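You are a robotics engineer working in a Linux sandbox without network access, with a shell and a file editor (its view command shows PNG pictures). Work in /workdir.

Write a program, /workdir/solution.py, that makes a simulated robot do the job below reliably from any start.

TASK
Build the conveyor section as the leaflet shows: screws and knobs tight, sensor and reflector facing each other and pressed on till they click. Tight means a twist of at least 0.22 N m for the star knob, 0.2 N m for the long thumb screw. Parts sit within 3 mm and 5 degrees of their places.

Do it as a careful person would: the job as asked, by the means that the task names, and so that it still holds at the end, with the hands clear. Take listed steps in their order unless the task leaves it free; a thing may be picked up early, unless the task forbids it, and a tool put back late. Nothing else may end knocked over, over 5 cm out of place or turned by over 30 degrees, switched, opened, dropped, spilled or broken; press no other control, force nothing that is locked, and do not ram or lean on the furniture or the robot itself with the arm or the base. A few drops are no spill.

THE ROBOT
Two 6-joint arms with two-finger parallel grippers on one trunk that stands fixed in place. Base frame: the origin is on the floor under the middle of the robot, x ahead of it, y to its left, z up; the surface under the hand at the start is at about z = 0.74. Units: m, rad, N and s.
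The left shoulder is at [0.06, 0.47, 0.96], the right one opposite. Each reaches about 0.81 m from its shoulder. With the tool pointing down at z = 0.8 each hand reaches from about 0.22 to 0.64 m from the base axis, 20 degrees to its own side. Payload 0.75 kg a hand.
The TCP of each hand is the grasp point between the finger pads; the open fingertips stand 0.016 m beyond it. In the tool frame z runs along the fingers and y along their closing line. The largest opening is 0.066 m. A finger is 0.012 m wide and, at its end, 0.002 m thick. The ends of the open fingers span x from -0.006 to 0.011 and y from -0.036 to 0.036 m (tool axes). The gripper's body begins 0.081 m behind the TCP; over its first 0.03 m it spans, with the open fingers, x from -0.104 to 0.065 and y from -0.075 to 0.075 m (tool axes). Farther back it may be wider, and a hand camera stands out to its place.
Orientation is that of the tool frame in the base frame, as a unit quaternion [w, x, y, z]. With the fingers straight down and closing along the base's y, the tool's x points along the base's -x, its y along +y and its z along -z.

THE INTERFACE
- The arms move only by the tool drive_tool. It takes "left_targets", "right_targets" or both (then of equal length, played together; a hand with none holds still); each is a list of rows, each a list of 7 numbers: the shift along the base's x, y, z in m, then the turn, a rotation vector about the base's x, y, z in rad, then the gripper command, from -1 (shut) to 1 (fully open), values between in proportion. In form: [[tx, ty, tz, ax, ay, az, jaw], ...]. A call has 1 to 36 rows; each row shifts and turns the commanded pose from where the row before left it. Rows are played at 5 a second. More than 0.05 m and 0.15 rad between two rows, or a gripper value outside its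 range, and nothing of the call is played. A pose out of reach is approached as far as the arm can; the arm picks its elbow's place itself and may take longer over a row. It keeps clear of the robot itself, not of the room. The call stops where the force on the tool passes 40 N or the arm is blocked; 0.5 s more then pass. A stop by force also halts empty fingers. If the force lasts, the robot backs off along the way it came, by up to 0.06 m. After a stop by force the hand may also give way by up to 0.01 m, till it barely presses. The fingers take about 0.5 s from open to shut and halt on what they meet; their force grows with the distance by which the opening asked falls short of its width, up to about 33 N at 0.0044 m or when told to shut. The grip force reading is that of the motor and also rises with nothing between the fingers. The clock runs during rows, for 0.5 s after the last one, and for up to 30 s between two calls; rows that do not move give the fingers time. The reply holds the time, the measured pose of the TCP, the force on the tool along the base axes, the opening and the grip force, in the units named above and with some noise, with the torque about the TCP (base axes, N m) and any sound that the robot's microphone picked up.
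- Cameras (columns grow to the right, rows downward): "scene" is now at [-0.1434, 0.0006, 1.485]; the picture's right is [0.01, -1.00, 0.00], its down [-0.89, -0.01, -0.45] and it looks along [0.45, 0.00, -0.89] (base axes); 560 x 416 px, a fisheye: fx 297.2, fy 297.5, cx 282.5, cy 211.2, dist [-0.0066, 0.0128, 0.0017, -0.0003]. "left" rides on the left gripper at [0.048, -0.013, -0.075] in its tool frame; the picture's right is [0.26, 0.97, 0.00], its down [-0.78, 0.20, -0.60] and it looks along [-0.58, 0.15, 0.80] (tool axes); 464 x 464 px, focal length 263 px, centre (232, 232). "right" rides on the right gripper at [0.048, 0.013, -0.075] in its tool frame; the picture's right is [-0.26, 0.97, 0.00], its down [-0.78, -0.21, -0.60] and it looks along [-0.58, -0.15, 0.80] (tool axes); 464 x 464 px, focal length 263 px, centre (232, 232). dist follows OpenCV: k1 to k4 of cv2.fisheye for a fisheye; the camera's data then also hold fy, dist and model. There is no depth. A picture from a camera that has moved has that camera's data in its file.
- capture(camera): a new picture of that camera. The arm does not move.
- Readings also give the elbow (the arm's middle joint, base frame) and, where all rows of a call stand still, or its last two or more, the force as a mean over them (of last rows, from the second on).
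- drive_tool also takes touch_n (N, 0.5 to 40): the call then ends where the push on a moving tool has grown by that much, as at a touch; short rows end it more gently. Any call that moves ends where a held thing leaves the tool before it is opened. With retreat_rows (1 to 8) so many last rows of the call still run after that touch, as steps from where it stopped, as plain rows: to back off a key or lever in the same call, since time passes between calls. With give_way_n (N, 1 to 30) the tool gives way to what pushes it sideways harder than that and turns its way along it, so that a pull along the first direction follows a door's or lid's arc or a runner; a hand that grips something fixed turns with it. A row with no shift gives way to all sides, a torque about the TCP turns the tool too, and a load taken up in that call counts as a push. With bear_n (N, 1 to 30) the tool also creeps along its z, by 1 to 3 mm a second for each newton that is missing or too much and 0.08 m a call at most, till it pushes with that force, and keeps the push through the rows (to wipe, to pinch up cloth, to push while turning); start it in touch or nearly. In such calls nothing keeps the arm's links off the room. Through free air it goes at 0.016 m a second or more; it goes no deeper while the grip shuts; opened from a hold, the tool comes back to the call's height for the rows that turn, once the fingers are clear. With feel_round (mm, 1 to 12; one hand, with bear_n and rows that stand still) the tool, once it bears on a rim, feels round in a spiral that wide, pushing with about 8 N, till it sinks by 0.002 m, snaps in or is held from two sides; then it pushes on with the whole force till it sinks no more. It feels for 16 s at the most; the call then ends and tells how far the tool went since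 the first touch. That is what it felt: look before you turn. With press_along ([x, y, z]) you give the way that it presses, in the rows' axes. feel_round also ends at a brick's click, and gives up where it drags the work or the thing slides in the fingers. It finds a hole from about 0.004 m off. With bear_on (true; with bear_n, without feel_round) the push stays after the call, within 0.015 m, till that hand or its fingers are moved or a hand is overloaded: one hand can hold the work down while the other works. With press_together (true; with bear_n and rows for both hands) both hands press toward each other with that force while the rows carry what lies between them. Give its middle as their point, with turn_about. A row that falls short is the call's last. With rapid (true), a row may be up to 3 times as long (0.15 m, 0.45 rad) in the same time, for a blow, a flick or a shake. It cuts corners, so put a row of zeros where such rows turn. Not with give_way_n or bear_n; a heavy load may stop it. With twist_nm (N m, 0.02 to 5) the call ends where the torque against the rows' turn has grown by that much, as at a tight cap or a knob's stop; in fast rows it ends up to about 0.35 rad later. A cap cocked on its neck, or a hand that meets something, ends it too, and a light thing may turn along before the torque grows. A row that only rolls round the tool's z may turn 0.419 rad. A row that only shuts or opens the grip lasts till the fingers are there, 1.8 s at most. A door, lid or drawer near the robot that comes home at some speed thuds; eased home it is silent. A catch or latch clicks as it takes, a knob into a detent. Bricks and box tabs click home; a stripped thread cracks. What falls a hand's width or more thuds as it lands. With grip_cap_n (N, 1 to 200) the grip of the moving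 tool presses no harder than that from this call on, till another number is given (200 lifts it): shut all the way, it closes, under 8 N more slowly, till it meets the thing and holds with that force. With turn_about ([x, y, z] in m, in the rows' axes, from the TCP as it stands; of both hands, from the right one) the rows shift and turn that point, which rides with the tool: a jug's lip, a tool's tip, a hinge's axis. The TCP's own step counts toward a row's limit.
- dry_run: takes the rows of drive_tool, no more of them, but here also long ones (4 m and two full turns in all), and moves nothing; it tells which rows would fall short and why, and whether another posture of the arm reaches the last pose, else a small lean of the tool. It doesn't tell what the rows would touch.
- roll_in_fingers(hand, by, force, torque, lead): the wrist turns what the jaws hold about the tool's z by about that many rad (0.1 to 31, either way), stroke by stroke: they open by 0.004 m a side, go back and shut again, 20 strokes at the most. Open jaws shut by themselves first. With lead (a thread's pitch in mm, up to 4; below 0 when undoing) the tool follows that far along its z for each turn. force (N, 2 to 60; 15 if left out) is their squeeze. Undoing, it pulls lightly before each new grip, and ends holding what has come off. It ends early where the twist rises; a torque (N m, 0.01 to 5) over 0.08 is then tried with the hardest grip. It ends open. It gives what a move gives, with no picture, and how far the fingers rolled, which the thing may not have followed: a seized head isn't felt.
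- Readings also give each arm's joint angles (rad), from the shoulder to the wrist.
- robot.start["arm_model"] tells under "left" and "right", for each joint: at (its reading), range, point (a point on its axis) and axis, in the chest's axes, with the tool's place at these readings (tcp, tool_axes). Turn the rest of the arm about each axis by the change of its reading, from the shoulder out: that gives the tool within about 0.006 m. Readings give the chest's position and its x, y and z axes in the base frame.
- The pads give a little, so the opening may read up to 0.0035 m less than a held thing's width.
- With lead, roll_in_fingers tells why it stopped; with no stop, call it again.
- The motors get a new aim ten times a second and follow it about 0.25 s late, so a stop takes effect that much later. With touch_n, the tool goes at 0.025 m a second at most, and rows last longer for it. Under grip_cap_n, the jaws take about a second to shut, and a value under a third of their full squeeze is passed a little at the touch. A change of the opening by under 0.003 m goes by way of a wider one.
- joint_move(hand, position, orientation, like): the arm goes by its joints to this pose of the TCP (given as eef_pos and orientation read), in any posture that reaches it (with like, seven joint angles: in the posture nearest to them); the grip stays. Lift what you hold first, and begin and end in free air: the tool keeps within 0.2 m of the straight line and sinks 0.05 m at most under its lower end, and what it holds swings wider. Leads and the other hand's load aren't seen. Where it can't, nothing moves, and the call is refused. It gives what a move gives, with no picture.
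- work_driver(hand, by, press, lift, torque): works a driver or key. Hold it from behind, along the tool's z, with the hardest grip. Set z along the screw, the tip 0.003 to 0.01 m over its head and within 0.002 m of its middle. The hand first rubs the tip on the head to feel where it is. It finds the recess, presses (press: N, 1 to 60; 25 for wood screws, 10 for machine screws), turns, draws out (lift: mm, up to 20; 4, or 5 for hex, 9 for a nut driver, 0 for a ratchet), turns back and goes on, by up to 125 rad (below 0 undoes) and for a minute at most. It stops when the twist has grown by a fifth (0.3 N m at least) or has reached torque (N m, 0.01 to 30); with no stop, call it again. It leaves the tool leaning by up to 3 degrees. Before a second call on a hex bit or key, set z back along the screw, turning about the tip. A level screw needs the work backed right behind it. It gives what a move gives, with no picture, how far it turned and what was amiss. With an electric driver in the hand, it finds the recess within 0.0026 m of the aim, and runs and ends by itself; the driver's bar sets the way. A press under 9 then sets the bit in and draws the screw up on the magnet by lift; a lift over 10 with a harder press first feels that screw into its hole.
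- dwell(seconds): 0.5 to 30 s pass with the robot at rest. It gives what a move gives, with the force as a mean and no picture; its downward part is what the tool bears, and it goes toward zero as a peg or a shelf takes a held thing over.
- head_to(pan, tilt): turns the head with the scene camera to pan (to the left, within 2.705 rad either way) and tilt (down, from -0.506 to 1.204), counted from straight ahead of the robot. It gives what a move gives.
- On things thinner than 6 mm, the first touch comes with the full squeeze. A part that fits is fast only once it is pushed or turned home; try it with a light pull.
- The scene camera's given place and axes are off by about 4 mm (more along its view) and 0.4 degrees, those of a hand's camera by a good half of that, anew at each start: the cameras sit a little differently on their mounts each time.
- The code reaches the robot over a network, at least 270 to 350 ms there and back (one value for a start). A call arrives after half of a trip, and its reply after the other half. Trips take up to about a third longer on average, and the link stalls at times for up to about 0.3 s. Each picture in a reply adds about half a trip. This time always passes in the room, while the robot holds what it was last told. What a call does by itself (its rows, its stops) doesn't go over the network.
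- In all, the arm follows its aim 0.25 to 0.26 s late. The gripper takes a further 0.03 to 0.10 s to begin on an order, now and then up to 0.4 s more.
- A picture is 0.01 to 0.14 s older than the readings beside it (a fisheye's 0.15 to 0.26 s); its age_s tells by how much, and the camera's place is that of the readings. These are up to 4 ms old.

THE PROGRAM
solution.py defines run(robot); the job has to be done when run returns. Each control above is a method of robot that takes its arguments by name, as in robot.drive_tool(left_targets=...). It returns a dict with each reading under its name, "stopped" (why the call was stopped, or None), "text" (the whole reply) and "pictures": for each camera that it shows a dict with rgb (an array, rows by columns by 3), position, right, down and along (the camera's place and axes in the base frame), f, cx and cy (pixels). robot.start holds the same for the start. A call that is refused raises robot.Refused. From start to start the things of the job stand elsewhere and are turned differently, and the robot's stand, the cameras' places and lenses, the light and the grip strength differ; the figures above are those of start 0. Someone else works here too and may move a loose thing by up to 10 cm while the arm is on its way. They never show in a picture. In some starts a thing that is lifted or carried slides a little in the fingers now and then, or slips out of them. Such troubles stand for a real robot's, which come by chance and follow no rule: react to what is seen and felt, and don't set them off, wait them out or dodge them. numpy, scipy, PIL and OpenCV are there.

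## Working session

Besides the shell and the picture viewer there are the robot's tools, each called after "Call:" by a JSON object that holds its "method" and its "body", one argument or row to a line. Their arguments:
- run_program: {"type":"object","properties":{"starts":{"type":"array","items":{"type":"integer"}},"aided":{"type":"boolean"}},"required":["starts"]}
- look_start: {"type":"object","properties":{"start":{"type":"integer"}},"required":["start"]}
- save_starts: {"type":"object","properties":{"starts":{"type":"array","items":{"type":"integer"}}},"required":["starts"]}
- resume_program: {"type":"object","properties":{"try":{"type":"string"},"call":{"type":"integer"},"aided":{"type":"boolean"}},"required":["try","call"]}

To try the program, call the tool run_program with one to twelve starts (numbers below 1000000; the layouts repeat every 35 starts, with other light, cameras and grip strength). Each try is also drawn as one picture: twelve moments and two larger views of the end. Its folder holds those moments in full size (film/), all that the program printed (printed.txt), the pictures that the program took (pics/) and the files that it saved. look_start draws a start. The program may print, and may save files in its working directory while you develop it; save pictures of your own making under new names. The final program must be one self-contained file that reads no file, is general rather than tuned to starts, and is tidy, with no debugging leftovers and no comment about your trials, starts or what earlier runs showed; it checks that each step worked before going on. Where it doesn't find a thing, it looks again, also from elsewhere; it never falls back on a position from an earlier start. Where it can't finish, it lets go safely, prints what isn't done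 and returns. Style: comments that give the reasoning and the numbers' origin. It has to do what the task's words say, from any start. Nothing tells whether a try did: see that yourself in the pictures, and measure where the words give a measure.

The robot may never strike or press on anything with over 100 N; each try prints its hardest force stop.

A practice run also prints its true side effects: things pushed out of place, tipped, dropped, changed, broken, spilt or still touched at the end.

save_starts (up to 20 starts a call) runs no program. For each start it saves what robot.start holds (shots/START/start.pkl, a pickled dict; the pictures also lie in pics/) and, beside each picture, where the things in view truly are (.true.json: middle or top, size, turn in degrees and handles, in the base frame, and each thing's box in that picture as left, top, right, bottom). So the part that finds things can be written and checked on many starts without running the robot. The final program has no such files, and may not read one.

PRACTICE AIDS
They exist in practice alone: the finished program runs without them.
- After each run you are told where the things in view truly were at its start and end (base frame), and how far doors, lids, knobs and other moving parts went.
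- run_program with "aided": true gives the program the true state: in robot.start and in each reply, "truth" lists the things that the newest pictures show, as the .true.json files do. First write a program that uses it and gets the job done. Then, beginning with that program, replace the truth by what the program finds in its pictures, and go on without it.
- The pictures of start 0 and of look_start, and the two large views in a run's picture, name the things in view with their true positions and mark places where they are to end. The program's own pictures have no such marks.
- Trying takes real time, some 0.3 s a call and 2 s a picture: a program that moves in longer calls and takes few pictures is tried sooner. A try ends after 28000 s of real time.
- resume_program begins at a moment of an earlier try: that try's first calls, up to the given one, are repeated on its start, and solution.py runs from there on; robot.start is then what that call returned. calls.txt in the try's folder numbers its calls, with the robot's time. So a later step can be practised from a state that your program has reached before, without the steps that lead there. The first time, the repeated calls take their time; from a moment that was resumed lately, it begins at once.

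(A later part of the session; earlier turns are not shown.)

```bash
cd /workdir; cat src/p5_robot.py
```

```text
# ---------------------------------------------------------------- the arms

OPEN = 0.066
PLANAR = [0, 1, 5]  # the parts of a nudge that keep a thing flat on the table
UNEXPLAINED = np.linalg.inv(spread(0.4, (0.25, 0.25, 0.1)))  # what is left of a frame sighting after calibration


class Trouble(Exception):
    """A step has failed; its caller tries again or reports it."""


def finger_lines(width):
    """The straight edges of both fingers in the tool frame, fitted to hand-camera pictures at six openings."""
    s = Shape(3)
    for m in (-1, 1):
        y = width / MM / 2 + 0.12
        s.path((8.3, m * y, 15.9), (-1.9, m * y, 15.9), (-25.3, m * (y + 6.4), -50))
        s.path((8.3, m * (y + 1), 15.9), (15.25, m * (y + 17.5), -20))
    return s


def finger_solids(width):
    """Corner points (tool frame) of each finger's wedge and of the block that carries it."""
    wedge = [(8.3, 0, 15.9), (-1.9, 0, 15.9), (8.3, 1, 15.9), (-30, 7.7, -63), (21, 31, -50), (21, 5, -50), (-30, 40, -63)]
    block = [(x, y, z) for y in (6, 48) for x, z in ((20, -41), (28, -47), (33, -54), (33, -60), (20, -66), (-12, -70))]
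    return [(np.array(corners) * MM + (0, width / 2, 0)) * (1, m, 1) for m in (-1, 1) for corners in (wedge, block)]


class Arm:
    """One arm. Its joints read a few degrees off, sag and stick; this class takes and gives true poses."""

    def __init__(self, rig, side):
        self.rig, self.side = rig, side
        self.offset = np.zeros(6)  # true joint angles less their readings
        m = SIGN[side]
        self.told_shoulder = np.array([0.06, 0.47 * m, 0.96])
        self.shoulder = self.told_shoulder.copy()  # where it must be for the true joint angles to fit
        self.told_mount = at(47.7, -12.67 * m, -75.25, rot(EZ * (90 - 14.866 * m) * DEG) @ rot(EX * -36.664 * DEG))
        self.mount = self.told_mount  # the camera's true pose in the tool frame
        self.mount_score = 0.4
        self.aim = self.told_joints()  # the joint angles that the commanded pose stands for
        self.jaw = 1.0
        self.thing = None  # the part that it holds
        self.held = self.gripped = None  # that part's pose in the tool frame: as last seen, and as first gripped
        self.origin = None  # where it was taken from
        self.grip_width = 0.0
        self.keenness = 0.6  # the score that a true fit reaches with this camera in this light
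        self.trim = np.zeros((6, 2))  # per joint: corrections to the modelled sag and friction
        self.trim_spread = np.tile(np.diag([4e-3, 2e-3]) ** 2, (6, 1, 1))

    # -- what is read

    def reading(self, name):
        return np.array(self.rig.last[f"{self.side}_{name}"], float)

    def told_joints(self):
        """Joint readings, sharpened with the TCP reading, which has one more decimal."""
        m = -SIGN[self.side]
        q = self.reading("joint angles")[[0, 1, 3, 4, 5, 6]] * (m, 1, 1, m, 1, m)
        T, J = forward(self.told_shoulder, q)
        w, x, y, z = self.reading("orientation")
        told = pose(Rotation.from_quat([x, y, z, w]).as_matrix(), self.reading("eef_pos"))
        scale = np.repeat([1 / 5e-5, 1 / 6e-4], 3)
        A = np.vstack([J * scale[:, None], np.eye(6) / 4e-4])
        return q + np.linalg.lstsq(A, np.r_[gap(told, T) * scale, np.zeros(6)], rcond=None)[0]

    def joints(self):
        return self.told_joints() + self.offset

    def tool(self):
        return forward(self.shoulder, self.joints())[0]

    def stretch(self, T):
        """Distance from shoulder to wrist; the straight arm has 0.606 m."""
        return norm(T[:3, 3] - HAND * T[:3, 2] - self.shoulder)

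    def azimuth(self, point):
        return math.atan2(point[1] - self.shoulder[1], point[0] - self.shoulder[0])

    def width(self):
        return float(self.reading("gripper_width"))

    def look(self):
        view = View(self.rig.call("capture", camera=self.side)["pictures"][self.side])
        view.told_joints = inverse(self.told_shoulder, view.T @ inv(self.told_mount))
        view.side, view.width = self.side, self.width()
        self.place_view(view)
        for solid in finger_solids(view.width):
            corners = view.pixels(carry(view.tool, solid)).clip(-2000, 2500)
            cv2.fillConvexPoly(view.blind, cv2.convexHull(corners.astype(np.int32)), 1)
        view.blind = cv2.dilate(view.blind, np.ones((7, 7), np.uint8))
        return view

    def place_view(self, view):
        view.tool = forward(self.shoulder, view.told_joints + self.offset)[0]
        view.T = view.tool @ self.mount

    def find_mount(self, view):
        """Finds how the camera sits on the hand from where the fingers appear in its picture."""
        lines, blind = finger_lines(view.width), view.blind
        view.blind, view.T = np.zeros_like(blind), self.told_mount
        grid = np.arange(-8.25, 8.3, 0.75) * MM  # it sits up to 6 mm from its given place
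        slides = np.array([(x, y, z) for x in grid for y in grid for z in grid[::2]])
        scores = view.agreement(lines.points + slides[:, None], lines.tangents)
        eye = self.told_mount[:3, 3]
        lines.points = lines.points - eye  # so that the fit turns about the camera
        for _ in range(5):
            slide = slides[np.argmax(scores)]
            scores[np.linalg.norm(slides - slide, axis=1) < 2.5 * MM] = -1
            found = fit(view, lines, pose(p=eye + slide), spread(2.5, 0.2), pose(p=eye), (5, 3, 2, 1.5, 1.0, 1.0))
            if found.score > self.mount_score:
                self.mount, self.mount_score = inv(found.T @ pose(p=-eye)) @ self.told_mount, found.score
        say("   mount", self.side, "%.2f" % self.mount_score, mmdeg(gap(self.mount, self.told_mount)))
        view.blind = blind
        self.place_view(view)

    # -- moving

    def lag(self, q, way):
        """How far the aim must lie beyond q for the joints to get there going this way (-1 to 1 each).
        Sag and friction are from slow to-and-fro moves at three reaches."""
        T = forward(self.shoulder, q)[0]
        out = norm((T[:3, 3] - 0.12 * T[:3, 2] - self.shoulder)[:2])
        sag = np.array([0, -0.041 * out, -0.0085, 0, 0, 0])
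        friction = np.array([0.002 + 0.007 * out, 0.029 * out, 0.0085, 0.0015, 0.001, 0.0035])
        return sag + self.trim[:, 0] + way * (friction + self.trim[:, 1])

    def aim_for(self, q, way):
        """The joint angles to command for true angles q. An aim past a joint's range would stop every move."""
        return np.clip(q - self.offset + self.lag(q, way), JOINT_LOW + 0.01, JOINT_HIGH - 0.01)

    def learn_lag(self, before, way):
        """A Kalman step on the trims from where the joints came to rest in free air."""
        q = self.told_joints()
        way = np.where(np.abs(q - before) > 0.002, np.where(np.abs(way) == 1, way, np.sign(q - before)), way)
        surprise = self.aim - q - self.lag(q + self.offset, way)
        self.trim_spread += np.diag([0.7e-3, 0.2e-3]) ** 2
        for j in np.flatnonzero(np.abs(way) == 1):
            h = np.array([1, way[j]])
            gain = self.trim_spread[j] @ h / (h @ self.trim_spread[j] @ h + 0.003 ** 2)
            self.trim[j] += gain * np.clip(surprise[j], -0.02, 0.02)
            self.trim_spread[j] -= np.outer(gain, h @ self.trim_spread[j])

    def reset_aim(self):
        """Takes the load off the arm and makes the commanded pose known again, by a joint move to where it is."""
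        q = self.joints()
        aim = self.aim_for(q, 0)
        T = forward(self.told_shoulder, aim)[0]
        x, y, z, w = Rotation.from_matrix(T[:3, :3]).as_quat()
        m = -SIGN[self.side]
        try:
            self.rig.call("joint_move", hand=self.side, position=T[:3, 3].tolist(), orientation=[w, x, y, z],
                          like=np.insert(aim * (m, 1, 1, m, 1, m), 2, 0).tolist())
            self.aim = aim
        except Trouble:  # close to the robot's own body only rows are allowed
            self.follow([q], free=False)

    def rows(self, path):
        """Rows that lead through these true joint angles, with sag and friction allowed for."""
        rows, last, way = [], self.joints(), np.zeros(6)
        for q in path:
            # A joint that need not move is aimed at the middle of its friction, where it stays put.
            moving = np.abs(q - last) > 0.0012
            way = np.where(moving, np.sign(q - last), way)
            last = np.where(moving, q, last)
            aim = self.aim_for(q, way)
            step = gap(forward(self.told_shoulder, aim)[0], forward(self.told_shoulder, self.aim)[0])
            count = math.ceil(max(norm(step[:3]) / 0.049, norm(step[3:]) / 0.147, 1))
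            rows += [[*(step / count).tolist(), self.jaw]] * count
            self.aim = aim
        return rows, way

    def play(self, rows, **options):
        """Plays rows and tells why they were stopped, if they were."""
        for k in range(0, len(rows), 36):
            reply = self.rig.call("drive_tool", **{self.side + "_targets": rows[k:k + 36]}, **options)
            stopped = reply["stopped"] or ("out of reach" if "out of reach" in reply["text"] else None)
            if stopped:
                self.aim = self.told_joints()
                if self.thing and "left the tool" in stopped:
                    raise Trouble(f"the {self.thing.name} slipped out of the fingers")
                return stopped
        return None

    def follow(self, path, free=True, **options):
        before = self.told_joints()
        rows, way = self.rows(path)
        stopped = self.play(rows, **options)
        if free and not stopped:
            self.learn_lag(before, way)
        return stopped

    def line(self, start, goal, speed):
        """Joint angles along a straight line of the tool, easing in and out."""
        d = gap(goal, start)
        count = math.ceil(max(norm(d[:3]) / (speed * 0.2), norm(d[3:]) / 0.1, 1))
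        return [inverse(self.shoulder, nudged(start, d * s)) for s in ease(count)]

    def move(self, goal, speed=0.12, **options):
        return self.follow(self.line(self.tool(), goal, speed), **options)

    def settle(self, goal, within=0.8 * MM, tries=4):
        """Corrects a short way until the TCP reads close to the goal."""
        for _ in range(tries):
            error = gap(goal, self.tool())
            if norm(error[:3]) < within and norm(error[3:]) < 0.5 * DEG:
                break
            self.move(goal)

    def route(self, goal, step):
        """Tool poses from here to the goal along a straight line of the joints (so within their ranges), at an
        evenly changing height. Every second one is the end of a row."""
        start = self.tool()
        a, b = (inverse(self.shoulder, T) for T in (start, goal))
        shares = np.r_[0, ease(math.ceil(max(norm(gap(goal, start)[:3]) / step, np.abs(b - a).max() / 0.125, 1)))]
        shares = np.interp(np.arange(0, len(shares) - 0.9, 0.5), np.arange(len(shares)), shares)
        poses = [forward(self.shoulder, a + (b - a) * s)[0] for s in shares]
        return [at_height(T, start[2, 3] * (1 - s) + goal[2, 3] * s) for T, s in zip(poses, shares)]

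    def set_jaws(self, width):
        """The opening that the fingers take during the next rows."""
        self.jaw = float(np.clip(2 * width / OPEN - 1, -1, 1))

    def grip(self, width):
        self.set_jaws(width)
        self.play([[0] * 6 + [self.jaw]])
        return self.width()

    def holds(self):
        """A grip that has gone slack is given a moment, to see whether the fingers close on the part again."""
        if self.thing and self.reading("finger_force") < 8:
            self.rig.call("dwell", seconds=1.0)
        return self.thing is not None and self.width() > self.grip_width - 0.005

    def roll(self, to, step=0.42, **options):
        """Turns the last joint alone to this angle."""
        turn = self.aim_for(np.r_[self.joints()[:5], to], 0)[5] - self.aim[5]
        count = max(1, math.ceil(abs(turn) / step))
        axis = forward(self.told_shoulder, self.aim)[0][:3, 2]
        self.aim = self.aim + np.eye(6)[5] * turn
        return self.play([[0, 0, 0, *(axis * turn / count).tolist(), self.jaw]] * count, rapid=step > 0.147, **options)

    def twist(self):
        """The torque against a forward roll, less the wrist's own friction (it reads 0.07 N m when turning freely)."""
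        return float(-self.reading("ft_torque") @ self.tool()[:3, 2]) - 0.07

    def bear_round(self, wanted):
        """Rolls on in small steps until the wanted twist is borne, and gives the highest twist. Sliding fingers
        bite best where a knob's lobes spread them, which comes round every 0.63 rad, but they also walk off sideways."""
        self.reset_aim()
        start, gripped, highest = self.joints()[5], self.tool(), 0.0
        for turn in np.arange(0.03, 0.7, 0.035):
            self.roll(start + turn, 0.12)
            highest = max(highest, self.twist())
            say("     bear %.3f %.2f" % (self.joints()[5] - start, self.twist()), mmdeg(gap(self.tool(), gripped))[:2])
            if highest >= wanted or norm(gap(self.tool(), gripped)[:2]) > 3 * MM:
                break
        return highest

    def tug(self):
        """A light pull upward; tells whether the held part comes along. One that is fast gives by 2 mm at most."""
        self.reset_aim()
        low = self.tool()
        self.follow([inverse(self.shoulder, raised(low, z * MM)) for z in (4, 8, 8)], free=False)
        rise = gap(self.tool(), low)[2]
        say("   tug %.1f" % (rise / MM), self.reading("wrist_force"))
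        self.reset_aim()
        return rise > 3.5 * MM


def ease(count):
    """Shares of a move at the end of each row: full rows in the middle, shorter ones at both ends."""
    steps = np.ones(count) if count < 3 else np.r_[0.5, np.ones(count - 1), 0.4, 0.1]
    return np.cumsum(steps) / steps.sum()


class Rig:
    """Both arms, and a least-squares estimate of their errors from all sightings of the frame.
    Each arm has nine unknowns (six joint offsets and its shoulder's place); the frame has three
    for each spell in which it stood still."""

    def __init__(self, robot):
        self.robot, self.last = robot, robot.start
        self.arms = {side: Arm(self, side) for side in SIGN}
        self.spells, self.sightings = [], []
        self.doubt = None
        self.heard = ""  # all sounds since this was last cleared

    def call(self, name, **arguments):
        try:
            reply = getattr(self.robot, name)(**arguments)
        except self.robot.Refused as refusal:
            raise Trouble(f"a move was refused ({refusal})") from None
        self.last = {**self.last, **reply}
        self.heard += f" {reply.get('heard') or ''}"
        return reply

    @property
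    def frame(self):
        return self.spells[-1]["pose"]

    def frame_moved(self, shift, turn, to=None):
        """Begins a new spell: the frame is now within these deviations of the given pose, or of its last."""
        self.spells.append(dict(pose=self.frame if to is None else to, expected=to,
                                weight=np.diag(np.array([shift, shift, turn]) ** -2)))
        self.solve()

    def effects(self, arm, told_joints, spell):
        """The camera's pose, and how the unknowns nudge the frame as seen by it against its estimate."""
        tool, J = forward(arm.shoulder, told_joints + arm.offset)
        lever = np.eye(6)
        lever[:3, 3:] = np.cross(np.eye(3), self.spells[spell]["pose"][:3, 3] - tool[:3, 3]).T
        H, k = np.zeros((6, 18 + 3 * len(self.spells))), 9 * (arm.side == "right")
        H[:, k:k + 9] = np.c_[lever @ J, np.eye(6, 3)]
        H[PLANAR, 18 + 3 * spell + np.arange(3)] = -1
        return tool @ arm.mount, H

    def frame_prior(self, view):
        H = self.effects(self.arms[view.side], view.told_joints, len(self.spells) - 1)[1]
        return np.linalg.inv(H @ self.doubt @ H.T + UNEXPLAINED)

    def absorb(self, view, found):
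        weight = found.sureness @ np.linalg.inv(np.eye(6) + UNEXPLAINED @ found.sureness)
        self.sightings.append((self.arms[view.side], view.told_joints, len(self.spells) - 1,
                               inv(view.T) @ found.T, weight))
        self.solve()
        self.arms[view.side].place_view(view)

    def solve(self):
        unknowns = np.eye(18 + 3 * len(self.spells))
        for _ in range(4):
            terms = []  # (residual, its derivative by the unknowns, weight)
            for k, arm in zip((0, 9), self.arms.values()):
                # Seen in practice: the wrist joints read off by degrees, the others by under one,
                # and in front of the shoulder the TCP still lies within a few millimetres of its reading.
                terms.append((arm.offset, unknowns[k:k + 6], np.diag((np.array([1, 0.6, 0.7, 3, 3, 3]) * DEG) ** -2)))
                ahead = pose(DOWN, (0.45, arm.told_shoulder[1], 0.8))
                T, J = forward(arm.shoulder, inverse(arm.told_shoulder, ahead) + arm.offset)
                terms.append((gap(T, ahead)[:3], np.c_[J[:3], np.eye(3)] @ unknowns[k:k + 9], np.eye(3) / 0.005 ** 2))
            for k, spell in enumerate(self.spells):
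                H, expected = unknowns[18 + 3 * k:21 + 3 * k], spell["expected"]
                if expected is None:
                    H, expected = H - unknowns[15 + 3 * k:18 + 3 * k], self.spells[k - 1]["pose"]
                terms.append((gap(spell["pose"], expected)[PLANAR], H, spell["weight"]))
            for arm, told_joints, k, seen, weight in self.sightings:
                camera, H = self.effects(arm, told_joints, k)
                terms.append((gap(camera @ seen, self.spells[k]["pose"]), H, weight))
            self.doubt = np.linalg.inv(sum(H.T @ W @ H for _, H, W in terms))
            step = -self.doubt @ sum(H.T @ W @ r for r, H, W in terms)
            for k, arm in zip((0, 9), self.arms.values()):
                arm.offset, arm.shoulder = arm.offset + step[k:k + 6], arm.shoulder + step[k + 6:k + 9]
            for spell, (x, y, turn) in zip(self.spells, step[18:].reshape(-1, 3)):
                spell["pose"] = nudged(spell["pose"], np.array([x, y, 0, 0, 0, turn]))
            if np.abs(step).max() < 2e-4:
                break
```

```bash
cd /workdir; cat src/p6_bench.py
```

```text
# ---------------------------------------------------------------- moving about and looking

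SPARE = 0.012  # how much wider than a part the fingers come down
DECK = np.array([0.212, 0.833])  # front and top of the deck under the arms, with the berth that dry_run shows it is given


@lru_cache(maxsize=None)
def hand_points(width_mm):
    """Points on the fingers, and a coarser grid on the gripper's body and camera, in the tool frame."""
    fingers = []
    for m in (-1, 1):
        for z in np.arange(16, -64, -5.0):
            back = 16 - z
            for x, y in ((8.3 + 0.25 * back, 0), (8.3 + 0.2 * back, 1 + 0.46 * back),
                         (-2 - 0.36 * back, 0.1 * back), (-2 - 0.3 * back, 1 + 0.46 * back)):
                fingers.append((x, m * (width_mm / 2 + y), z))
        fingers += [(x, m * (width_mm / 2 + y), z) for y in (8, 20, 33, 46) for x, z in ((22, -43), (33, -56))]
    xs, ys = np.linspace(-104, 65, 13), np.linspace(-75, 75, 11)
    body = [(x, y, z) for x in xs for y in ys for z in (-81, -110, -140)
            if z == -81 or x in xs[[0, -1]] or y in ys[[0, -1]]]
    body += [(x, y, -68) for x in (38, 52) for y in (-30, -15, 0, 15, 30)]
    body += [(x, y, z) for x in (-35, 35) for y in (-35, 35) for z in (-175, -215)]  # the wrist
    return np.array(fingers) * MM, np.array(body) * MM


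def clearance(points, solids, least=0.02):
    """The least distance of the points from the table, the deck and the solids (shape, pose), up to a limit."""
    least = min(least, points[:, 2].min() - TABLE, np.linalg.norm((points[:, ::2] - DECK).clip(0), axis=1).min())
    for shape, T in solids:
        local = carry(inv(T), points)
        near = ((local > shape.bounds[0] - least) & (local < shape.bounds[1] + least)).all(1)
        if near.any():
            least = min(least, shape.distance(local[near]).min())
    return least


def cramp(T, width, solids):
    """What it costs that the hand at T is close to the solids; infinite if it is too close.
    The arm's few degrees of error move its body more than its fingers, so that needs more room."""
    fingers, body = (clearance(carry(T, points), solids, 0.012) / MM for points in hand_points(round(width / MM)))
    if fingers < 1.5 or body < 4:
        return np.inf
    return max(1 - fingers / 5, (11 - body) / 5, 0) + 2 * max(7.5 - body, 0)


def viewpoint(arm, point, distance, yaw=0.0, lean=0.0, tip=0.0):
    """A tool pose that shows the point above the fingers in the picture. The tool leans away
    from the shoulder at least by lean, and further if it cannot reach otherwise."""
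    for lean in np.arange(lean, 60 * DEG, 3 * DEG):
        R = rot(EZ * arm.azimuth(point)) @ rot(EY * -lean) @ rot(EX * tip) @ rot(EZ * yaw) @ DOWN
        sight = unit([-0.27, 0.1 * SIGN[arm.side], 1])
        T = pose(R, point - R @ (sight * distance + arm.mount[:3, 3]))
        if arm.stretch(T) < 0.585:
            break
    return T


class Bench:
    """What is known of the things on the table, and the looking that keeps it true."""

    def __init__(self, rig):
        self.rig, self.arms, self.things = rig, list(rig.arms.values()), []
        self.busy = None  # the arm that is out over the table
        self.head_fix = np.eye(4)  # takes what the head's camera sees to where the hands find it
        self.top = None  # the cells of the bench's top
        self.lost_at = {}  # for a kind of part, where one last went missing

    def solids(self, without=None):
        for thing in self.things:
            if thing.seat is not None:
                thing.T = self.rig.frame @ thing.seat
        frame = [(FRAME, self.rig.frame)] if self.rig.spells else []
        return frame + [(t.shape, t.T) for t in self.things if t is not without]

    def nearest_arm(self, point):
        return min(self.arms, key=lambda arm: norm(arm.shoulder - point) - 0.03 * (arm is self.busy))

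    def go(self, arm, goal):
        """Takes the hand to a pose, rising only where something is in the way. A part is carried low and slowly."""
        solids, start = self.solids(arm.thing), arm.tool()
        points = np.vstack(hand_points(round(max(arm.width(), (arm.jaw + 1) / 2 * OPEN) / MM)))
        steps = arm.route(goal, 0.024 if arm.thing else 0.04)
        floors = np.array([T[2, 3] for T in steps])
        if arm.thing:
            points = np.vstack([points, carry(arm.held, arm.thing.shape.skin)])
            floors[1:-1] = floors.min()

        def clear(T):
            # The arm trails its rows, so the middle of a way needs more room than its ends. 21 mm clear the empty rack.
            room = min(0.021, 0.002 + 0.3 * min(norm(T[:3, 3] - end[:3, 3]) for end in (start, goal)))
            return clearance(carry(T, points), solids, 0.022) > room

        needs = np.array([floors[0]] + [next((z for z in np.arange(floor, 1.15, 0.008) if clear(at_height(T, z))), np.inf)
                                        for T, floor in zip(steps[1:], floors[1:])])
        if np.isinf(needs).any():
            raise Trouble(f"the {arm.side} arm found no clear way")
        # Rows cut corners, so the hand is up a row before each obstacle and stays up for a row after it.
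        apart = np.abs(np.subtract.outer(*[np.arange(len(steps))] * 2))
        heights = (needs - 0.02 * (apart - 2 * (needs > floors)).clip(0)).max(1)
        over = [at_height(T, z) for T, z in zip(steps, heights)]
        up, down = (arm.line(A, B, 0.12) if abs(A[2, 3] - B[2, 3]) > 0.003 else [] for A, B in ((start, over[0]), (over[-1], goal)))
        stopped = arm.follow(up + [inverse(arm.shoulder, T) for T in over[2::2]] + down)
        if stopped:
            raise Trouble(f"the {arm.side} arm was stopped on its way ({stopped})")

    def park(self, arm):
        self.go(arm, pose(rot(EZ * 0.5 * SIGN[arm.side]) @ DOWN, (0.3, 0.6 * SIGN[arm.side], 1.0)))

    def use(self, arm):
        """Only one arm is out over the table at a time."""
        if self.busy not in (None, arm):
            self.park(self.busy)
        self.busy = arm

    def look(self, arm, without=None):
        view = arm.look()
        view.screens = self.solids(without)
        return view

    def look_at(self, kind, T, distance, arm=None, yaw=0.0):
        """A hand picture of a place. Long parts get to lie across the picture, where the fingers hide none of them."""
        centre = carry(T, kind.shape.middle)
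        arm = arm or self.nearest_arm(centre)
        if kind in (RAIL, ROLLER, STOP):
            yaw += np.clip(wrap(2 * (heading(T) - arm.azimuth(centre)) + math.pi * (kind is not STOP)) / 2, -1.1, 1.1)
        self.use(arm)
        if not arm.thing:
            arm.set_jaws(OPEN)
        self.go(arm, viewpoint(arm, centre, distance, yaw))
        return self.look(arm)

    def overview(self, pan=0.0, tilt=0.85):
        """The whole bench from the head, with the arms out of the way."""
        self.use(None)
        self.rig.call("head_to", pan=pan, tilt=tilt)
        self.rig.call("dwell", seconds=0.5)
        view = View(self.rig.call("capture", camera="scene")["pictures"]["scene"])
        view.T = self.head_fix @ view.T
        return Overview(view)

    # -- the frame

    def find_frame(self):
        """Finds the leaflet, which is in the way of the hands, and the frame."""
        for pan, tilt in ((0, 0.85), (0.25, 1.0), (-0.25, 0.7)):
            sight = self.overview(pan, tilt)
            leaflet = sight.find_large(LEAFLET, 0.77, range(-40, 41, 2))
            if leaflet.score > 0.5:  # true fits score over 0.6
                self.things = [t for t in self.things if t.kind is not LEAFLET] + [Thing(LEAFLET, leaflet.T)]
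                sight.view.blind |= sight.silhouette(LEAFLET.shape, leaflet.T)
            frame = sight.find_large(BASE, 0.48, range(0, 360, 3))
            self.rig.note("scene frame", sight.view, frame, Thing(BASE, frame.T))
            if frame.score > 0.38:  # true fits score over 0.45, false ones about 0.3
                self.rig.frame_moved(0.01, 0.02, flat(*frame.T[:2, 3], heading(frame.T)))
                return
        raise Trouble("the frame was not found")

    def sight_frame(self, view, least=None):
        """Finds the frame in a hand picture and feeds it to the filter. Gives its pose as seen, or None."""
        rig = self.rig
        prior = rig.frame_prior(view)
        deviation = np.sqrt(np.diag(np.linalg.inv(prior)))
        if deviation[3:5].max() > 0.7 * DEG:
            starts = search_aim(view, FRAME, rig.frame)
        elif deviation[:2].max() > 2.5 * MM:
            starts = search(view, FRAME, rig.frame, 2.5 * deviation[:2].max(), np.linspace(-2.5, 2.5, 9) * deviation[5])
        else:
            starts = [rig.frame]
        fits = [fit(view, FRAME, T, prior, rig.frame, (8, 6, 4, 3, 2, 1.5, 1.5)) for T in starts]
        found = max(fits, key=lambda f: f.score, default=Fit(None))
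        rig.note("frame", view, found, None)
        view.frame_score = found.score
        if found.count < 40 and deviation[:2].max() < 2.5 * MM:  # it is all but hidden, and was seen a moment ago
            return rig.frame
        if found.count < 40 or found.score < (least or 0.65 * rig.arms[view.side].keenness):
            return None
        seen = inv(view.T) @ found.T
        rig.absorb(view, found)
        return view.T @ seen

    def calibrate(self, arm):
        """Looks at the frame from several sides, which shows how far each joint reads off."""
        self.use(arm)
        scores = []
        for yaw, lean, tip, distance in ((0, 15, 0, 0.32), (-55, 25, 15, 0.27), (55, 5, -15, 0.27), (0, 0, 0, 0.22),
                                         (30, 25, 0, 0.3), (-30, 10, 0, 0.3), (0, 30, 0, 0.35)):
            self.go(arm, viewpoint(arm, carry(self.rig.frame, (0, 0, 0.04)), distance, yaw * DEG, lean * DEG, tip * DEG))
            view = self.look(arm)
            arm.find_mount(view)
            if self.sight_frame(view, 0.44) is not None:  # true fits score 0.48 to 0.85
                scores.append(view.frame_score)
            if len(scores) == 4:
                arm.keenness = np.mean(scores)
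                return
        raise Trouble(f"the {arm.side} hand camera could not make out the frame")

    def check_frame(self):
        """Looks at the frame from above. If it is not where it was, it is sought close by, and then from the head."""
        for attempt in range(3):
            view = self.look_at(BASE, self.rig.frame, 0.26 + 0.03 * attempt, self.busy)
            if self.sight_frame(view) is not None:
                return
            self.rig.frame_moved(0.015, 0.06)
            if self.sight_frame(view) is not None:
                return
            if attempt == 1:
                self.find_frame()
        raise Trouble("the frame could not be made out")

    # -- the loose parts

    def missing(self, kind):
        return STOCK[kind][0] - sum(t.kind is kind for t in self.things)

    def take_stock(self, view, strictness=1.2):
        """Notes the missing parts that a hand picture shows whole: the large ones first, and the best fits first."""
        sight = Overview(view, self.top)
        sight.account_for(view.screens)
        self.rig.note("stock", view, Fit(None), None)
        near = grown(self.top, 5) & (np.linalg.norm(level(GRID, 0) - view.T[:3, 3], axis=2) < 0.48)
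        for large in (True, False):
            finds = [(kind, found) for kind in STOCK if self.missing(kind) and (kind.shape.size > 0.1) == large
                     for found in sight.find(kind, self.missing(kind) + 2, near)]
            while finds:
                merits = [sight.merit(kind, found) / STOCK[kind][1] * (self.missing(kind) > 0) for kind, found in finds]
                kind, found = finds.pop(np.argmax(merits))
                say("   merit %.2f" % max(merits), kind.name, carry(found.T, kind.shape.middle)[:2], "score %.2f" % found.score)
                if max(merits) < strictness:
                    break
                self.things.append(Thing(kind, found.T))
                sight.account_for([(kind.shape, found.T)])
                view.screens = view.screens + [(kind.shape, found.T)]

    def seek(self, kinds):
        """Looks closely wherever the head sees something that might be a missing part. What is still missing
        is sought again from other sides, all over the bench, and less and less strictly."""
        for yaw, strictness in ((0.0, 1.5), (0.8, 1.2), (-0.8, 0.85)):
            if not any(self.missing(kind) for kind in kinds):
                break
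            sight = self.overview()
            self.top = sight.bench
            reach = np.min([np.linalg.norm(GRID - arm.shoulder[:2], axis=2) for arm in self.arms], 0) < 0.8
            for kind in kinds:
                sight.account_for(self.solids())
                for guess in sight.guesses(kind, 2 * STOCK[kind][0] + 3, grown(self.top, 5) & reach):
                    sight.account_for(self.solids())
                    if self.missing(kind) and sight.tint(kind, guess) > 0.15:
                        say("guess", kind.name, guess[:2, 3], "%.2f" % sight.tint(kind, guess))
                        self.take_stock(self.look_at(kind, guess, 0.22 + 0.45 * kind.shape.size, yaw=yaw), strictness)
            for y, x in product((-0.5, -0.3, -0.1, 0.1, 0.3, 0.5), (0.33, 0.48, 0.63)) if yaw > 0 else ():
                if any(self.missing(kind) for kind in kinds if kind is not BLOCK):
                    say("sweep", x, y, [k.name for k in kinds if self.missing(k)])
                    self.take_stock(self.look_at(KNOB, flat(x, y), 0.33), strictness)

    def locate(self, view, thing, span, turns):
        """Fits a lying part near where it is thought to be; tells whether it is there."""
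        if thing.kind is ROLLER and thing.seat is not None:  # its slot tells more than its shiny sides
            seen = self.sight_frame(view)
            thing.T = (self.rig.frame if seen is None else seen) @ thing.seat
            fits = [fit(view, thing.shape, thing.T, spread(0.7, 0.3), reaches=(3, 2, 1.5, 1.5))]
        else:
            fits = [fit(view, thing.shape, T, thing.kind.freedom(span), reaches=(4, 3, 2, 1.5, 1.5))
                    for rest in thing.kind.rests(thing.T) for T in search(view, thing.shape, rest, span, turns, 6)]
        found = max(fits, key=lambda f: f.score, default=Fit(None))
        self.rig.note(thing.name, view, found, thing)
        if found.score < 0.5 * self.rig.arms[view.side].keenness or found.count < 0.35 * thing.shape.count:
            return False
        thing.T = found.T
        if thing.seat is not None:
            thing.seat = inv(self.rig.frame) @ found.T
        return True

    def inspect(self, thing, arm=None):
        """Looks at a part from above, to learn just how it lies. If it is gone, looks round the place for it."""
        view = self.look_at(thing.kind, thing.T, 0.17 + 0.3 * thing.shape.size, arm)
        turns = np.arange(0, 360 / thing.kind.turns, 8) if thing.kind.turns != 2 else np.arange(-6, 7, 2)
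        if not self.locate(view, thing, 0.012, turns * DEG):
            self.lose(thing)

    def hunt(self, kind, spot, yaw=0.0):
        """Looks at a spot from three sides for a part that may lie there any way up, or on top of something."""
        arm, sights = self.nearest_arm(spot), []
        self.use(arm)
        arm.set_jaws(OPEN)
        for turn, tip, distance in ((0, 0, 0.3), (-50, 22, 0.28), (50, -22, 0.28)):
            self.go(arm, viewpoint(arm, level(spot[:2], 0.02), distance, yaw + turn * DEG, tip=tip * DEG))
            view = self.look(arm)
            self.take_stock(view)
            if not self.missing(kind):
                return
            sights.append(Overview(view, self.top))
            sights[-1].account_for(view.screens)
        found = find_anyhow(sights, kind, spot)
        self.rig.note("hunt " + kind.name, view, found, Thing(kind, found.T)) if found.count else None
        if found.score > 0.53 * arm.keenness:  # false fits reach 0.48
            self.things.append(Thing(kind, righted(kind, found.T)))
            self.things[-1].doubtful = True

    def seek_near(self, thing, spot):
        """Forgets where a part was and looks for it round a spot. A hunt that led astray once is not repeated."""
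        self.things.remove(thing)
        self.lost_at[thing.kind] = spot
        self.take_stock(self.look_at(KNOB, flat(*spot[:2]), 0.36))
        if self.missing(thing.kind) and not thing.doubtful:
            self.hunt(thing.kind, spot)

    def lose(self, thing):
        self.seek_near(thing, thing.centre)
        raise Trouble(f"the {thing.name} is no longer where it was")

    def blocked(self):
        """The cells that are off the bench or taken by things that are not known, such as the rollers' rack."""
        sight = self.overview()
        sight.account_for(self.solids(), 3)
        return sight.blocked()

    def free_places(self, thing, kept_clear):
        """Poses in which a part would lie on free bench, each with a cost that is higher if it is cramped."""
        kind, places = thing.kind, []
        free = ~(self.blocked() | cells_under(self.solids(thing)) | kept_clear)
        for yaw in np.arange(0, 180, {RAIL: 10, KNOB: 180, STOP: 30}.get(kind, 45)) * DEG:
            fits, roomy = (overlap(free, grown(footprint(kind, yaw), cells))[::3, ::3] > 0.999 for cells in (5, 7))
            for half in (0, math.pi)[:1 + (kind.turns == 1)]:
                T = kind.lying(0, 0, yaw + half)
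                places += [(0.1 * (not wide), shifted(T, (*point, 0))) for point, wide in zip(GRID[::3, ::3][fits], roomy[fits])]
        return places
```

```bash
cd /workdir; cat src/p3_parts.py; cat dev/dbg.py dev/modes.py
```

```text
# ---------------------------------------------------------------- the parts
# Sizes (mm) were measured by fitting these outlines to close hand-camera pictures.

SLOTS = [-148 + 50 * k for k in range(6)]  # along the frame, whose x points to the end plate
WALL_Y, WALL_TOP, AXLE_Z = 77, 56, 45.3
GUIDE_PIN, STUD, SENSOR_PIN = -123, -23, 77
STUD_TOP, SENSOR_PIN_TOP = 88, 90
PLATE_TOP, HOLE_X, HOLE_Y = 42, 157, 36


def frame_shape():
    s = Shape(5)
    for m in (-1, 1):
        inner, outer, back = m * 65.8, m * 88, m * 80  # a wall's two faces, and the back of its slots
        s.box((-173, inner, 7.5), (173, outer, 41.3))
        s.box((-173, back, 39), (127, outer, WALL_TOP))
        s.path((173, outer, 7.5), (-173, outer, 7.5), (-173, outer, WALL_TOP), (127, outer, WALL_TOP),
               (127, outer, 41.3), (173, outer, 41.3), (173, outer, 7.5))
        s.path((127, inner, 7.5), (-173, inner, 7.5), (-173, inner, WALL_TOP), (-173, outer, WALL_TOP))
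        s.path((127, inner, 41.3), (127, inner, WALL_TOP), (127, outer, WALL_TOP))
        ends = [-173] + [x + e * 7.5 for x in SLOTS for e in (-1, 1)] + [127]
        for a, b in zip(ends[::2], ends[1::2]):
            s.path((a, inner, WALL_TOP), (b, inner, WALL_TOP))
            s.box((a, inner, 39), (b, outer, WALL_TOP))
            s.box((max(a - 2.8, -173), inner, 39), (min(b + 2.8, 127), outer, 52))
        for x in SLOTS:
            s.path((x - 7.5, back, WALL_TOP), (x + 7.5, back, WALL_TOP))
            s.path((x - 4.7, inner, 41.3), (x + 4.7, inner, 41.3))
            for e in (-1, 1):
                s.path((x + e * 7.5, back, WALL_TOP), (x + e * 7.5, inner, WALL_TOP),
                       (x + e * 4.7, inner, 52), (x + e * 4.7, inner, 41.3))
                s.path((x + e * 4.7, inner, 52), (x + e * 4.7, back, 52))
        for x, top, radius in ((GUIDE_PIN, 76.5, 3.75), (STUD, STUD_TOP, 3.6), (SENSOR_PIN, SENSOR_PIN_TOP, 3.75)):
            s.rod((x, m * WALL_Y, WALL_TOP), top - WALL_TOP - 0.8, radius)
            s.ring((x, m * WALL_Y, top - 0.5), radius - 0.3)
        s.ring((HOLE_X, m * HOLE_Y, PLATE_TOP), 4)
    for x in (-155, -23):  # cross members
        s.box((x - 12, -66, 9), (x + 12, 66, 25.5))
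        for e in (-12, 12):
            for z in (9, 25.5):
                s.path((x + e, -66, z), (x + e, 66, z))
    s.box((127, -67, 9), (173, 67, PLATE_TOP))
    s.path((127, -66, PLATE_TOP), (127, 66, PLATE_TOP))
    s.path((173, -88, PLATE_TOP), (173, 88, PLATE_TOP))
    return s


def roller_shape(half=61, radius=14, axle=3.6, end=78):
    s = Shape(3)
    s.rod((-half, 0, 0), 2 * half, radius, axis=0, rims=(0, 1))
    s.rod((-end, 0, 0), end - half, axle, axis=0, rims=(0,))
    s.rod((half, 0, 0), end - half, axle, axis=0, rims=(1,))
    return s


def rail_shape(half=146, width=11, height=22, hole=4.5):
    s = Shape(4)
    s.box((-half, -width, 0), (half, width, height), edges=True)
    for x in (-100, 0, 100):
        s.ring((x, 0, height), hole)
    return s


def stop_shape(front=-22, wall=-14, back=14, base=8, half=55.8, top=44, hole=4.3, pad=-26, low=15, high=39, side=51):
    """The end stop, with its origin under the middle between its holes and its bumper toward -x."""
    s = Shape(3)
    profile = [(front, 0), (front, top), (wall, top), (wall, base), (back, base), (back, 0)]
    s.box((front, -half, 0), (wall, half, top))
    s.box((front, -half, 0), (back, half, base))
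    s.box((pad, -side, low), (front + 1, side, high))
    for m in (-1, 1):
        s.path(*[(x, m * half, z) for x, z in profile + profile[:1]])
        s.ring((0, m * HOLE_Y, base), hole)
    for x, z in profile:
        s.path((x, -half, z), (x, half, z))
    s.path((pad, -side, high), (pad, -side, low), (pad, side, low), (pad, side, high))
    return s


def screw_shape(thread=16, neck=57, length=71, core=3.8, shank=6.9, head=12.6):
    """The thumb screw, standing on its tip."""
    s = Shape(2)
    s.rod((0, 0, 0), thread, core, rims=(0,))
    s.rod((0, 0, thread), neck - thread, shank, rims=(0,))
    s.rod((0, 0, neck), length - neck, head, rims=(0, 1))
    return s


def knob_shape(hub=8.7, under=15.4, rim=22.8, top=25, mean=16.96, lobe=2.36, face=0.88, recess=0.32):
    """The star knob, with one of its five lobes toward x. Its top face and recess are smaller stars."""
    s = Shape(3)
    s.rod((0, 0, 0), under, hub, rims=(0,))
    turn = np.linspace(0, 2 * math.pi, 51)
    star = (mean + lobe * np.cos(5 * turn))[:, None] * np.c_[np.cos(turn), np.sin(turn)]
    for outline, z in ((star, under), (star, rim), (star * face, top), (star[::2] * recess, top)):
        s.path(*[(x, y, z) for x, y in outline])
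    for size, low, high in ((1, under, rim), (face, rim, top)):
        s.rod((0, 0, low), high - low, size * (mean - lobe) - 0.3, outline=False)
        for tip in star[:50:10]:
            s.rod((*size * (tip - 6 * unit(tip)), low), high - low, size * 5.8, outline=False)
    return s


def eye_shape(lens, socket=9.9, low=(-9.9, -12, 13.9), high=(9.9, 12, 40.1), bend=1.6):
    """The light sensor or its reflector: a box with rounded edges on a socket. Its red lens or panel faces x,
    like the white arrow on its top."""
    s = Shape(2)
    s.rod((0, 0, 0), low[2] + bend, socket, rims=(0,))
    for axis, along in enumerate(np.eye(3)):
        s.box(low + bend * (1 - along), high - bend * (1 - along))
        for corner in product(*[(low[k] + bend, high[k] - bend)[:1 + (k != axis)] for k in range(3)]):
            s.rod(corner, high[axis] - low[axis] - 2 * bend, bend, axis)
    s.path(*[(x, y, high[2]) for x, y in ((8.4, 0), (-6.1, 7.3), (-6.1, -7.3), (8.4, 0))])
    if lens:
        s.rod((high[0], 0, 28.2), 2, 6.3, axis=0, rims=(0, 1))
    else:
        s.box((0, -9.65, 17.6), (11.3, 9.65, 37.6))
        s.path(*[(11.3, m * 9.65, z) for m, z in ((-1, 17.6), (1, 17.6), (1, 37.6), (-1, 37.6), (-1, 17.6))])
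    return s


def block_shape():
    s = Shape(4)
    s.box((-60, -25, 0), (60, 25, 20), edges=True)
    for x in (-35, 35):
        s.ring((x, 0, 20), 4.3)
    return s


def leaflet_shape():
    """An A3 board, with its origin in the middle of its lower edge."""
    s = Shape(10)
    s.box((0, -210, 0), (6, 210, 297))
    s.path((0, -210, 0), (0, 210, 0), (0, 210, 297), (0, -210, 297), (0, -210, 0))
    return s


FRAME = frame_shape()
PAD = np.array([3, 0, 10]) * MM  # the middle of the finger pads in the tool frame


class Kind:
    """A kind of thing: how it looks, lies and is gripped.

    rest: its pose when it lies on the table at x = y = yaw = 0.
    turns: how many like poses it has in a full turn on the table."""

    def __init__(self, name, shape, rest, turns, grasps=()):
        self.name, self.shape, self.rest, self.turns = name, shape, rest, turns
        self.lobes = range(-32, 33, 8) if turns == 5 else [0]  # turns to try where only its outline tells them apart
        self.grasps = sorted(grasps, key=lambda g: g.cost + (g.lean / 34) ** 2)  # the likeliest first

    def freedom(self, span):
        """The prior for fitting it as it lies. A screw may rest on its tip or on its shoulder."""
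        rise, tilt = (1.5, 2) if self is SCREW else (0.7, 0.3)
        return spread((span / MM, span / MM, rise), (tilt, tilt, 20))

    def rests(self, T):
        """The heights at which it may lie: a roller in its rack is 8 mm higher than one on the table."""
        if self is ROLLER and T[2, 3] < TABLE + 0.03 and abs(T[2, 0]) < 0.05:
            return [at_height(T, TABLE + z * MM) for z in (22, 14)]
        return [T]

    def lying(self, x, y, yaw):
        """Its pose on the table with its middle over x, y."""
        T = flat(0, 0, yaw) @ self.rest
        return shifted(T, np.r_[[x, y] - carry(T, self.shape.middle)[:2], 0])

    def alike(self, T):
        """Poses that come to the same as T, since the part is round or alike at both ends."""
        if self is ROLLER:
            return [S for end in spins(T, EZ, (0, 180)) for S in spins(end, EX, range(-42, 43, 6))]
        return spins(T, EZ, range(0, 360, {SCREW: 12, KNOB: 30, RAIL: 180}.get(self, 360)))


# tool: the tool's pose in the part's frame. skews: by how many degrees the open fingers may come at it askew.
Grasp = namedtuple("Grasp", "tool width cost lean skews")


def grasps(point, width, yaws=(0, 180), leans=range(-60, 43, 6), cost=0.0, skews=(0,)):
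    """Grasps with this point (mm) between the pads. The tool points along the part's -z, turned by
    each yaw and then leant about its closing line by each lean (degrees)."""
    turns = [(rot(EZ * yaw * DEG) @ DOWN @ rot(EY * lean * DEG), lean) for yaw in yaws for lean in leans]
    return [Grasp(pose(R, np.array(point) * MM - R @ PAD), width * MM, cost, lean, skews) for R, lean in turns]


ROLLER = Kind("roller", roller_shape(), at(z=14), 2,
              [g for x in (-30, 0, 30) for g in grasps((x, 0, 0), 28, cost=abs(x) / 8, skews=(0, -22, 22, -42, 42))])
RAIL = Kind("guide rail", rail_shape(), at(), 2,
            [g for x in (-30, -15, 0, 15, 30) for g in grasps((x, 0, 13), 22, cost=abs(x) / 25)])
STOP = Kind("end stop", stop_shape(), at(), 1, grasps((-20, 0, 33), 12, (90, 270), skews=(0, -20, 20, -40, 40)))
# The screw lies on its head's rim and its tip. It is gripped with the camera on the tip's side.
SCREW = Kind("thumb screw", screw_shape(), at(z=3.5, R=rot(EY * 82 * DEG)), 1,
             grasps((0, 0, 64), 25, [0], range(-106, -39, 6))
             + grasps((-2, 0, 34), 14, [0], range(-124, -63, 6), 1.5, (0, -25, 25, -45, 45)))
# The knob is gripped with its axis on the tool's, so that the wrist alone can turn it.
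KNOB = Kind("star knob", knob_shape(), at(), 5, grasps((-3, 0, 19.5), 35, [0]))
EYE_GRASPS = (grasps((0, 0, 30), 24, skews=(0, -12, 12))
              + grasps((0, 0, 34), 21, (90, 270), cost=0.3, skews=(0, -12, 12)))
SENSOR = Kind("light sensor", eye_shape(lens=True), at(), 1, EYE_GRASPS)
REFLECTOR = Kind("reflector", eye_shape(lens=False), at(), 1, EYE_GRASPS)
BASE = Kind("frame", FRAME, at(), 1)
BLOCK = Kind("wooden block", block_shape(), at(), 2)
LEAFLET = Kind("leaflet", leaflet_shape(), at(z=5, R=rot(EY * 30 * DEG)), 1)

# How many there are of each kind, and the merit (see Overview) that parts true finds from false ones.
STOCK = {RAIL: (2, 0.33), STOP: (1, 0.25), BLOCK: (1, 0.24), ROLLER: (6, 0.22),
         SENSOR: (1, 0.1), REFLECTOR: (1, 0.17), SCREW: (2, 0.22), KNOB: (2, 0.24)}


class Thing:
    """Something on the bench. seat is its pose in the frame's axes, while it rests on the frame."""

    def __init__(self, kind, T):
        self.kind, self.shape, self.name, self.T, self.seat = kind, kind.shape, kind.name, T, None
        self.doubtful = False  # it was found in an odd pose, and no grip has yet borne that out

    @property
    def centre(self):
        return carry(self.T, self.shape.middle)

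# ======== development only
import pickle, os, time
np.set_printoptions(precision=2, suppress=True, linewidth=170)
LOGF=open('log.txt','w') if os.getcwd()!='/workdir' else None
def say(*a):
    s=' '.join(str(x) for x in a)
    if LOGF: LOGF.write(s+'\n'); LOGF.flush()
    else: print(s)
def mmdeg(d): return np.round(np.r_[d[:3]*1000,np.degrees(d[3:])],1)
def draw(view,items,sc=2,blind=True):
    im=cv2.resize(np.ascontiguousarray(view.rgb[...,::-1]),None,fx=sc,fy=sc,interpolation=cv2.INTER_CUBIC)
    if blind:
        cs,_=cv2.findContours(cv2.resize(view.blind,None,fx=sc,fy=sc,interpolation=cv2.INTER_NEAREST),cv2.RETR_LIST,cv2.CHAIN_APPROX_SIMPLE); cv2.drawContours(im,cs,-1,(255,0,255),1)
    for (shape,T),col in zip(items,[(0,0,255),(0,255,0),(255,128,0),(0,255,255)]*9):
        for p in view.pixels(view.edges(shape,T)[0]): cv2.circle(im,tuple(np.round((p+0.5)*sc-0.5).astype(int).tolist()),1,col,-1)
    return im
def truth(rd,name): return [t for t in rd['truth'] if t['name']==name]
def keep(view,**kw):
    d=dict(rgb=view.rgb,T=view.T.copy(),focal=view.focal,centre=view.centre,fisheye=view.fisheye,blind=view.blind.copy(),**{k:getattr(view,k) for k in ('told_joints','side','width','tool') if hasattr(view,k)}); d.update(kw); return d
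def unkeep(d):
    T=d['T']; v=View(dict(rgb=d['rgb'],f=d['focal'][0],fy=d['focal'][1],cx=d['centre'][0]+.5,cy=d['centre'][1]+.5,dist=d['fisheye'],right=T[:3,0],down=T[:3,1],along=T[:3,2],position=T[:3,3]))
    v.blind=d['blind'].copy()
    for k in ('told_joints','side','width','tool'):
        if k in d: setattr(v,k,d[k])
    return v
SAVE=[]; NPIC=[0]
def note(self,what,view,found,thing):
    ref=self.frame if thing is None else thing.T; shape=FRAME if thing is None else thing.shape; NPIC[0]+=1
    say('%6.1f'%self.last['t'],'p%d'%NPIC[0],what,getattr(view,'side','scene'),'score %.2f n %d'%(found.score,found.count),None if found.T is None else mmdeg(gap(found.T,ref)))
    if LOGF:
        os.makedirs('v',exist_ok=True)
        cv2.imwrite('v/%03d.jpg'%NPIC[0],draw(view,[(shape,ref if found.T is None else found.T)]),[1,88])
        pickle.dump(keep(view,what=what,found=found.T,ref=ref,rgb=cv2.imencode('.png',view.rgb)[1],blind=cv2.imencode('.png',view.blind)[1],screens=[(SHAPES.index(s),T) for s,T in view.screens]),open('v/%03d.pkl'%NPIC[0],'wb'))
Rig.note=note
KINDS=[v for v in list(globals().values()) if isinstance(v,Kind)]; SHAPES=[FRAME]+[k.shape for k in KINDS]
def loadv(f):
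    d=pickle.load(open(f,'rb')); d['rgb']=cv2.imdecode(d['rgb'],-1); d['blind']=cv2.imdecode(d['blind'],-1); v=unkeep(d); v.screens=[(SHAPES[i],T) for i,T in d['screens']]; return v,d
class Counted:
    def __init__(s,robot,n=0): s.r=robot; s.n=n; s.start=robot.start; s.Refused=robot.Refused
    def __getattr__(s,name):
        def f(**kw):
            s.n+=1
            o=getattr(s.r,name)(**kw)
            if name!='capture':
                with open('replies.txt','a') as g: g.write('#%d %s %s\n%s\n'%(s.n,name,{k:(v if 'targets' not in k else len(v)) for k,v in kw.items()},o['text']))
            return o
        return f
class Pk(pickle.Pickler):
    def persistent_id(s,o):
        if isinstance(o,Counted): return ('robot',0)
        if isinstance(o,Kind): return ('kind',o.name)
        if isinstance(o,Shape) and any(o is x for x in SHAPES): return ('shape',[k.name for k in KINDS if k.shape is o][0] if o is not FRAME else 'frame')
        if isinstance(o,type) and o.__name__ in globals() and globals()[o.__name__] is o and o.__module__ not in('builtins',) and 'scipy' not in o.__module__ and 'functools' not in o.__module__: return ('class',o.__name__)
def checkpoint(job,tag=''):
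    n=job.rig.robot.n
    with open('ck%d.pkl'%n,'wb') as f: Pk(f).dump(job)
    say('== checkpoint',n,tag,'t=%.0f'%job.rig.last['t'])
def restore(path,robot):
    class Up(pickle.Unpickler):
        def persistent_load(s,p):
            K={k.name:k for k in KINDS}
            return robot if p[0]=='robot' else K[p[1]] if p[0]=='kind' else globals()[p[1]] if p[0]=='class' else FRAME if p[1]=='frame' else K[p[1]].shape
    return Up(open(path,'rb')).load()
NAMES={'short steel roller':ROLLER,'guide rail':RAIL,'end stop':STOP,'long thumb screw':SCREW,'star knob':KNOB,'light sensor':SENSOR,'reflector':REFLECTOR}
def truth_things(tr):
    out=[]
    for t in tr:
        if t['name'] in NAMES:
            k=NAMES[t['name']]; T=k.lying(*t['centre'][:2],t['yaw']*DEG)
            if k is ROLLER: T[2,3]=t['centre'][2]
            out.append(Thing(k,T))
    return out
START=int(os.getcwd().rpartition('start')[2]) if 'start' in os.getcwd() else -1
exec(MODES)
_lp=leaflet_places
def leaflet_places(far): return [p for p in _lp(far) if p.kind not in SKIP]
_ck=checkpoint
def checkpoint(job,tag=''):
    _ck(job,tag)
    if job.rig.last['t']>TMAX: raise SystemExit
_run=run
def run(robot):
    try: _run(robot)
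    except SystemExit: print('time is up')
```

```bash
cd /workdir; cat runs/033_start1033/printed.txt | cut -c1-200; grep -n "TROUBLE\|== check" runs/033_start1033/log.txt | cut -c1-160
```

```text
While bringing the frame near: the guide rail is no longer where it was.
While bringing the frame near: the guide rail slipped out of the fingers.
While bringing the frame near: the guide rail slipped out of the fingers.
While bringing the frame near: the guide rail slipped out of the fingers.
While fitting the near rail: the guide rail would not go into its place.
While fitting the near rail: the guide rail would not go into its place.
While fitting the near rail: the guide rail would not go into its place.
While fitting the near rail: the guide rail would not go into its place.
While fitting the near rail: the guide rail would not go into its place.
While fitting the near rail: the guide rail would not go into its place.
Not done: near rail, far star knob, near star knob, reflector, light sensor.
1:== checkpoint 0 finding the parts t=0
89:== checkpoint 68 bringing the frame near t=197
142:TROUBLE bringing the frame near the guide rail is no longer where it was
143:== checkpoint 103 bringing the frame near t=270
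187:TROUBLE bringing the frame near the guide rail slipped out of the fingers
197:== checkpoint 134 bringing the frame near t=330
243:TROUBLE bringing the frame near the guide rail slipped out of the fingers
247:== checkpoint 159 bringing the frame near t=408
293:TROUBLE bringing the frame near the guide rail slipped out of the fingers
297:== checkpoint 185 bringing the frame near t=459
350:== checkpoint 223 fitting the roller 1 t=538
369:== checkpoint 249 fitting the roller 2 t=578
388:== checkpoint 273 fitting the roller 3 t=615
407:== checkpoint 300 fitting the roller 4 t=656
426:== checkpoint 324 fitting the roller 5 t=694
445:== checkpoint 347 fitting the roller 6 t=730
474:== checkpoint 381 fitting the end stop t=783
499:== checkpoint 418 fitting the far thumb screw t=865
521:== checkpoint 448 fitting the near thumb screw t=917
553:== checkpoint 509 tightening the far thumb screw t=1037
579:== checkpoint 581 tightening the near thumb screw t=1180
604:== checkpoint 646 fitting the far rail t=1315
623:== checkpoint 669 fitting the near rail t=1354
704:TROUBLE fitting the near rail the guide rail would not go into its place
709:== checkpoint 771 fitting the near rail t=1547
790:TROUBLE fitting the near rail the guide rail would not go into its place
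795:== checkpoint 871 fitting the near rail t=1733
869:TROUBLE fitting the near rail the guide rail would not go into its place
874:== checkpoint 962 fitting the near rail t=1900
953:TROUBLE fitting the near rail the guide rail would not go into its place
958:== checkpoint 1061 fitting the near rail t=2083
1031:TROUBLE fitting the near rail the guide rail would not go into its place
1036:== checkpoint 1155 fitting the near rail t=2254
1109:TROUBLE fitting the near rail the guide rail would not go into its place
```

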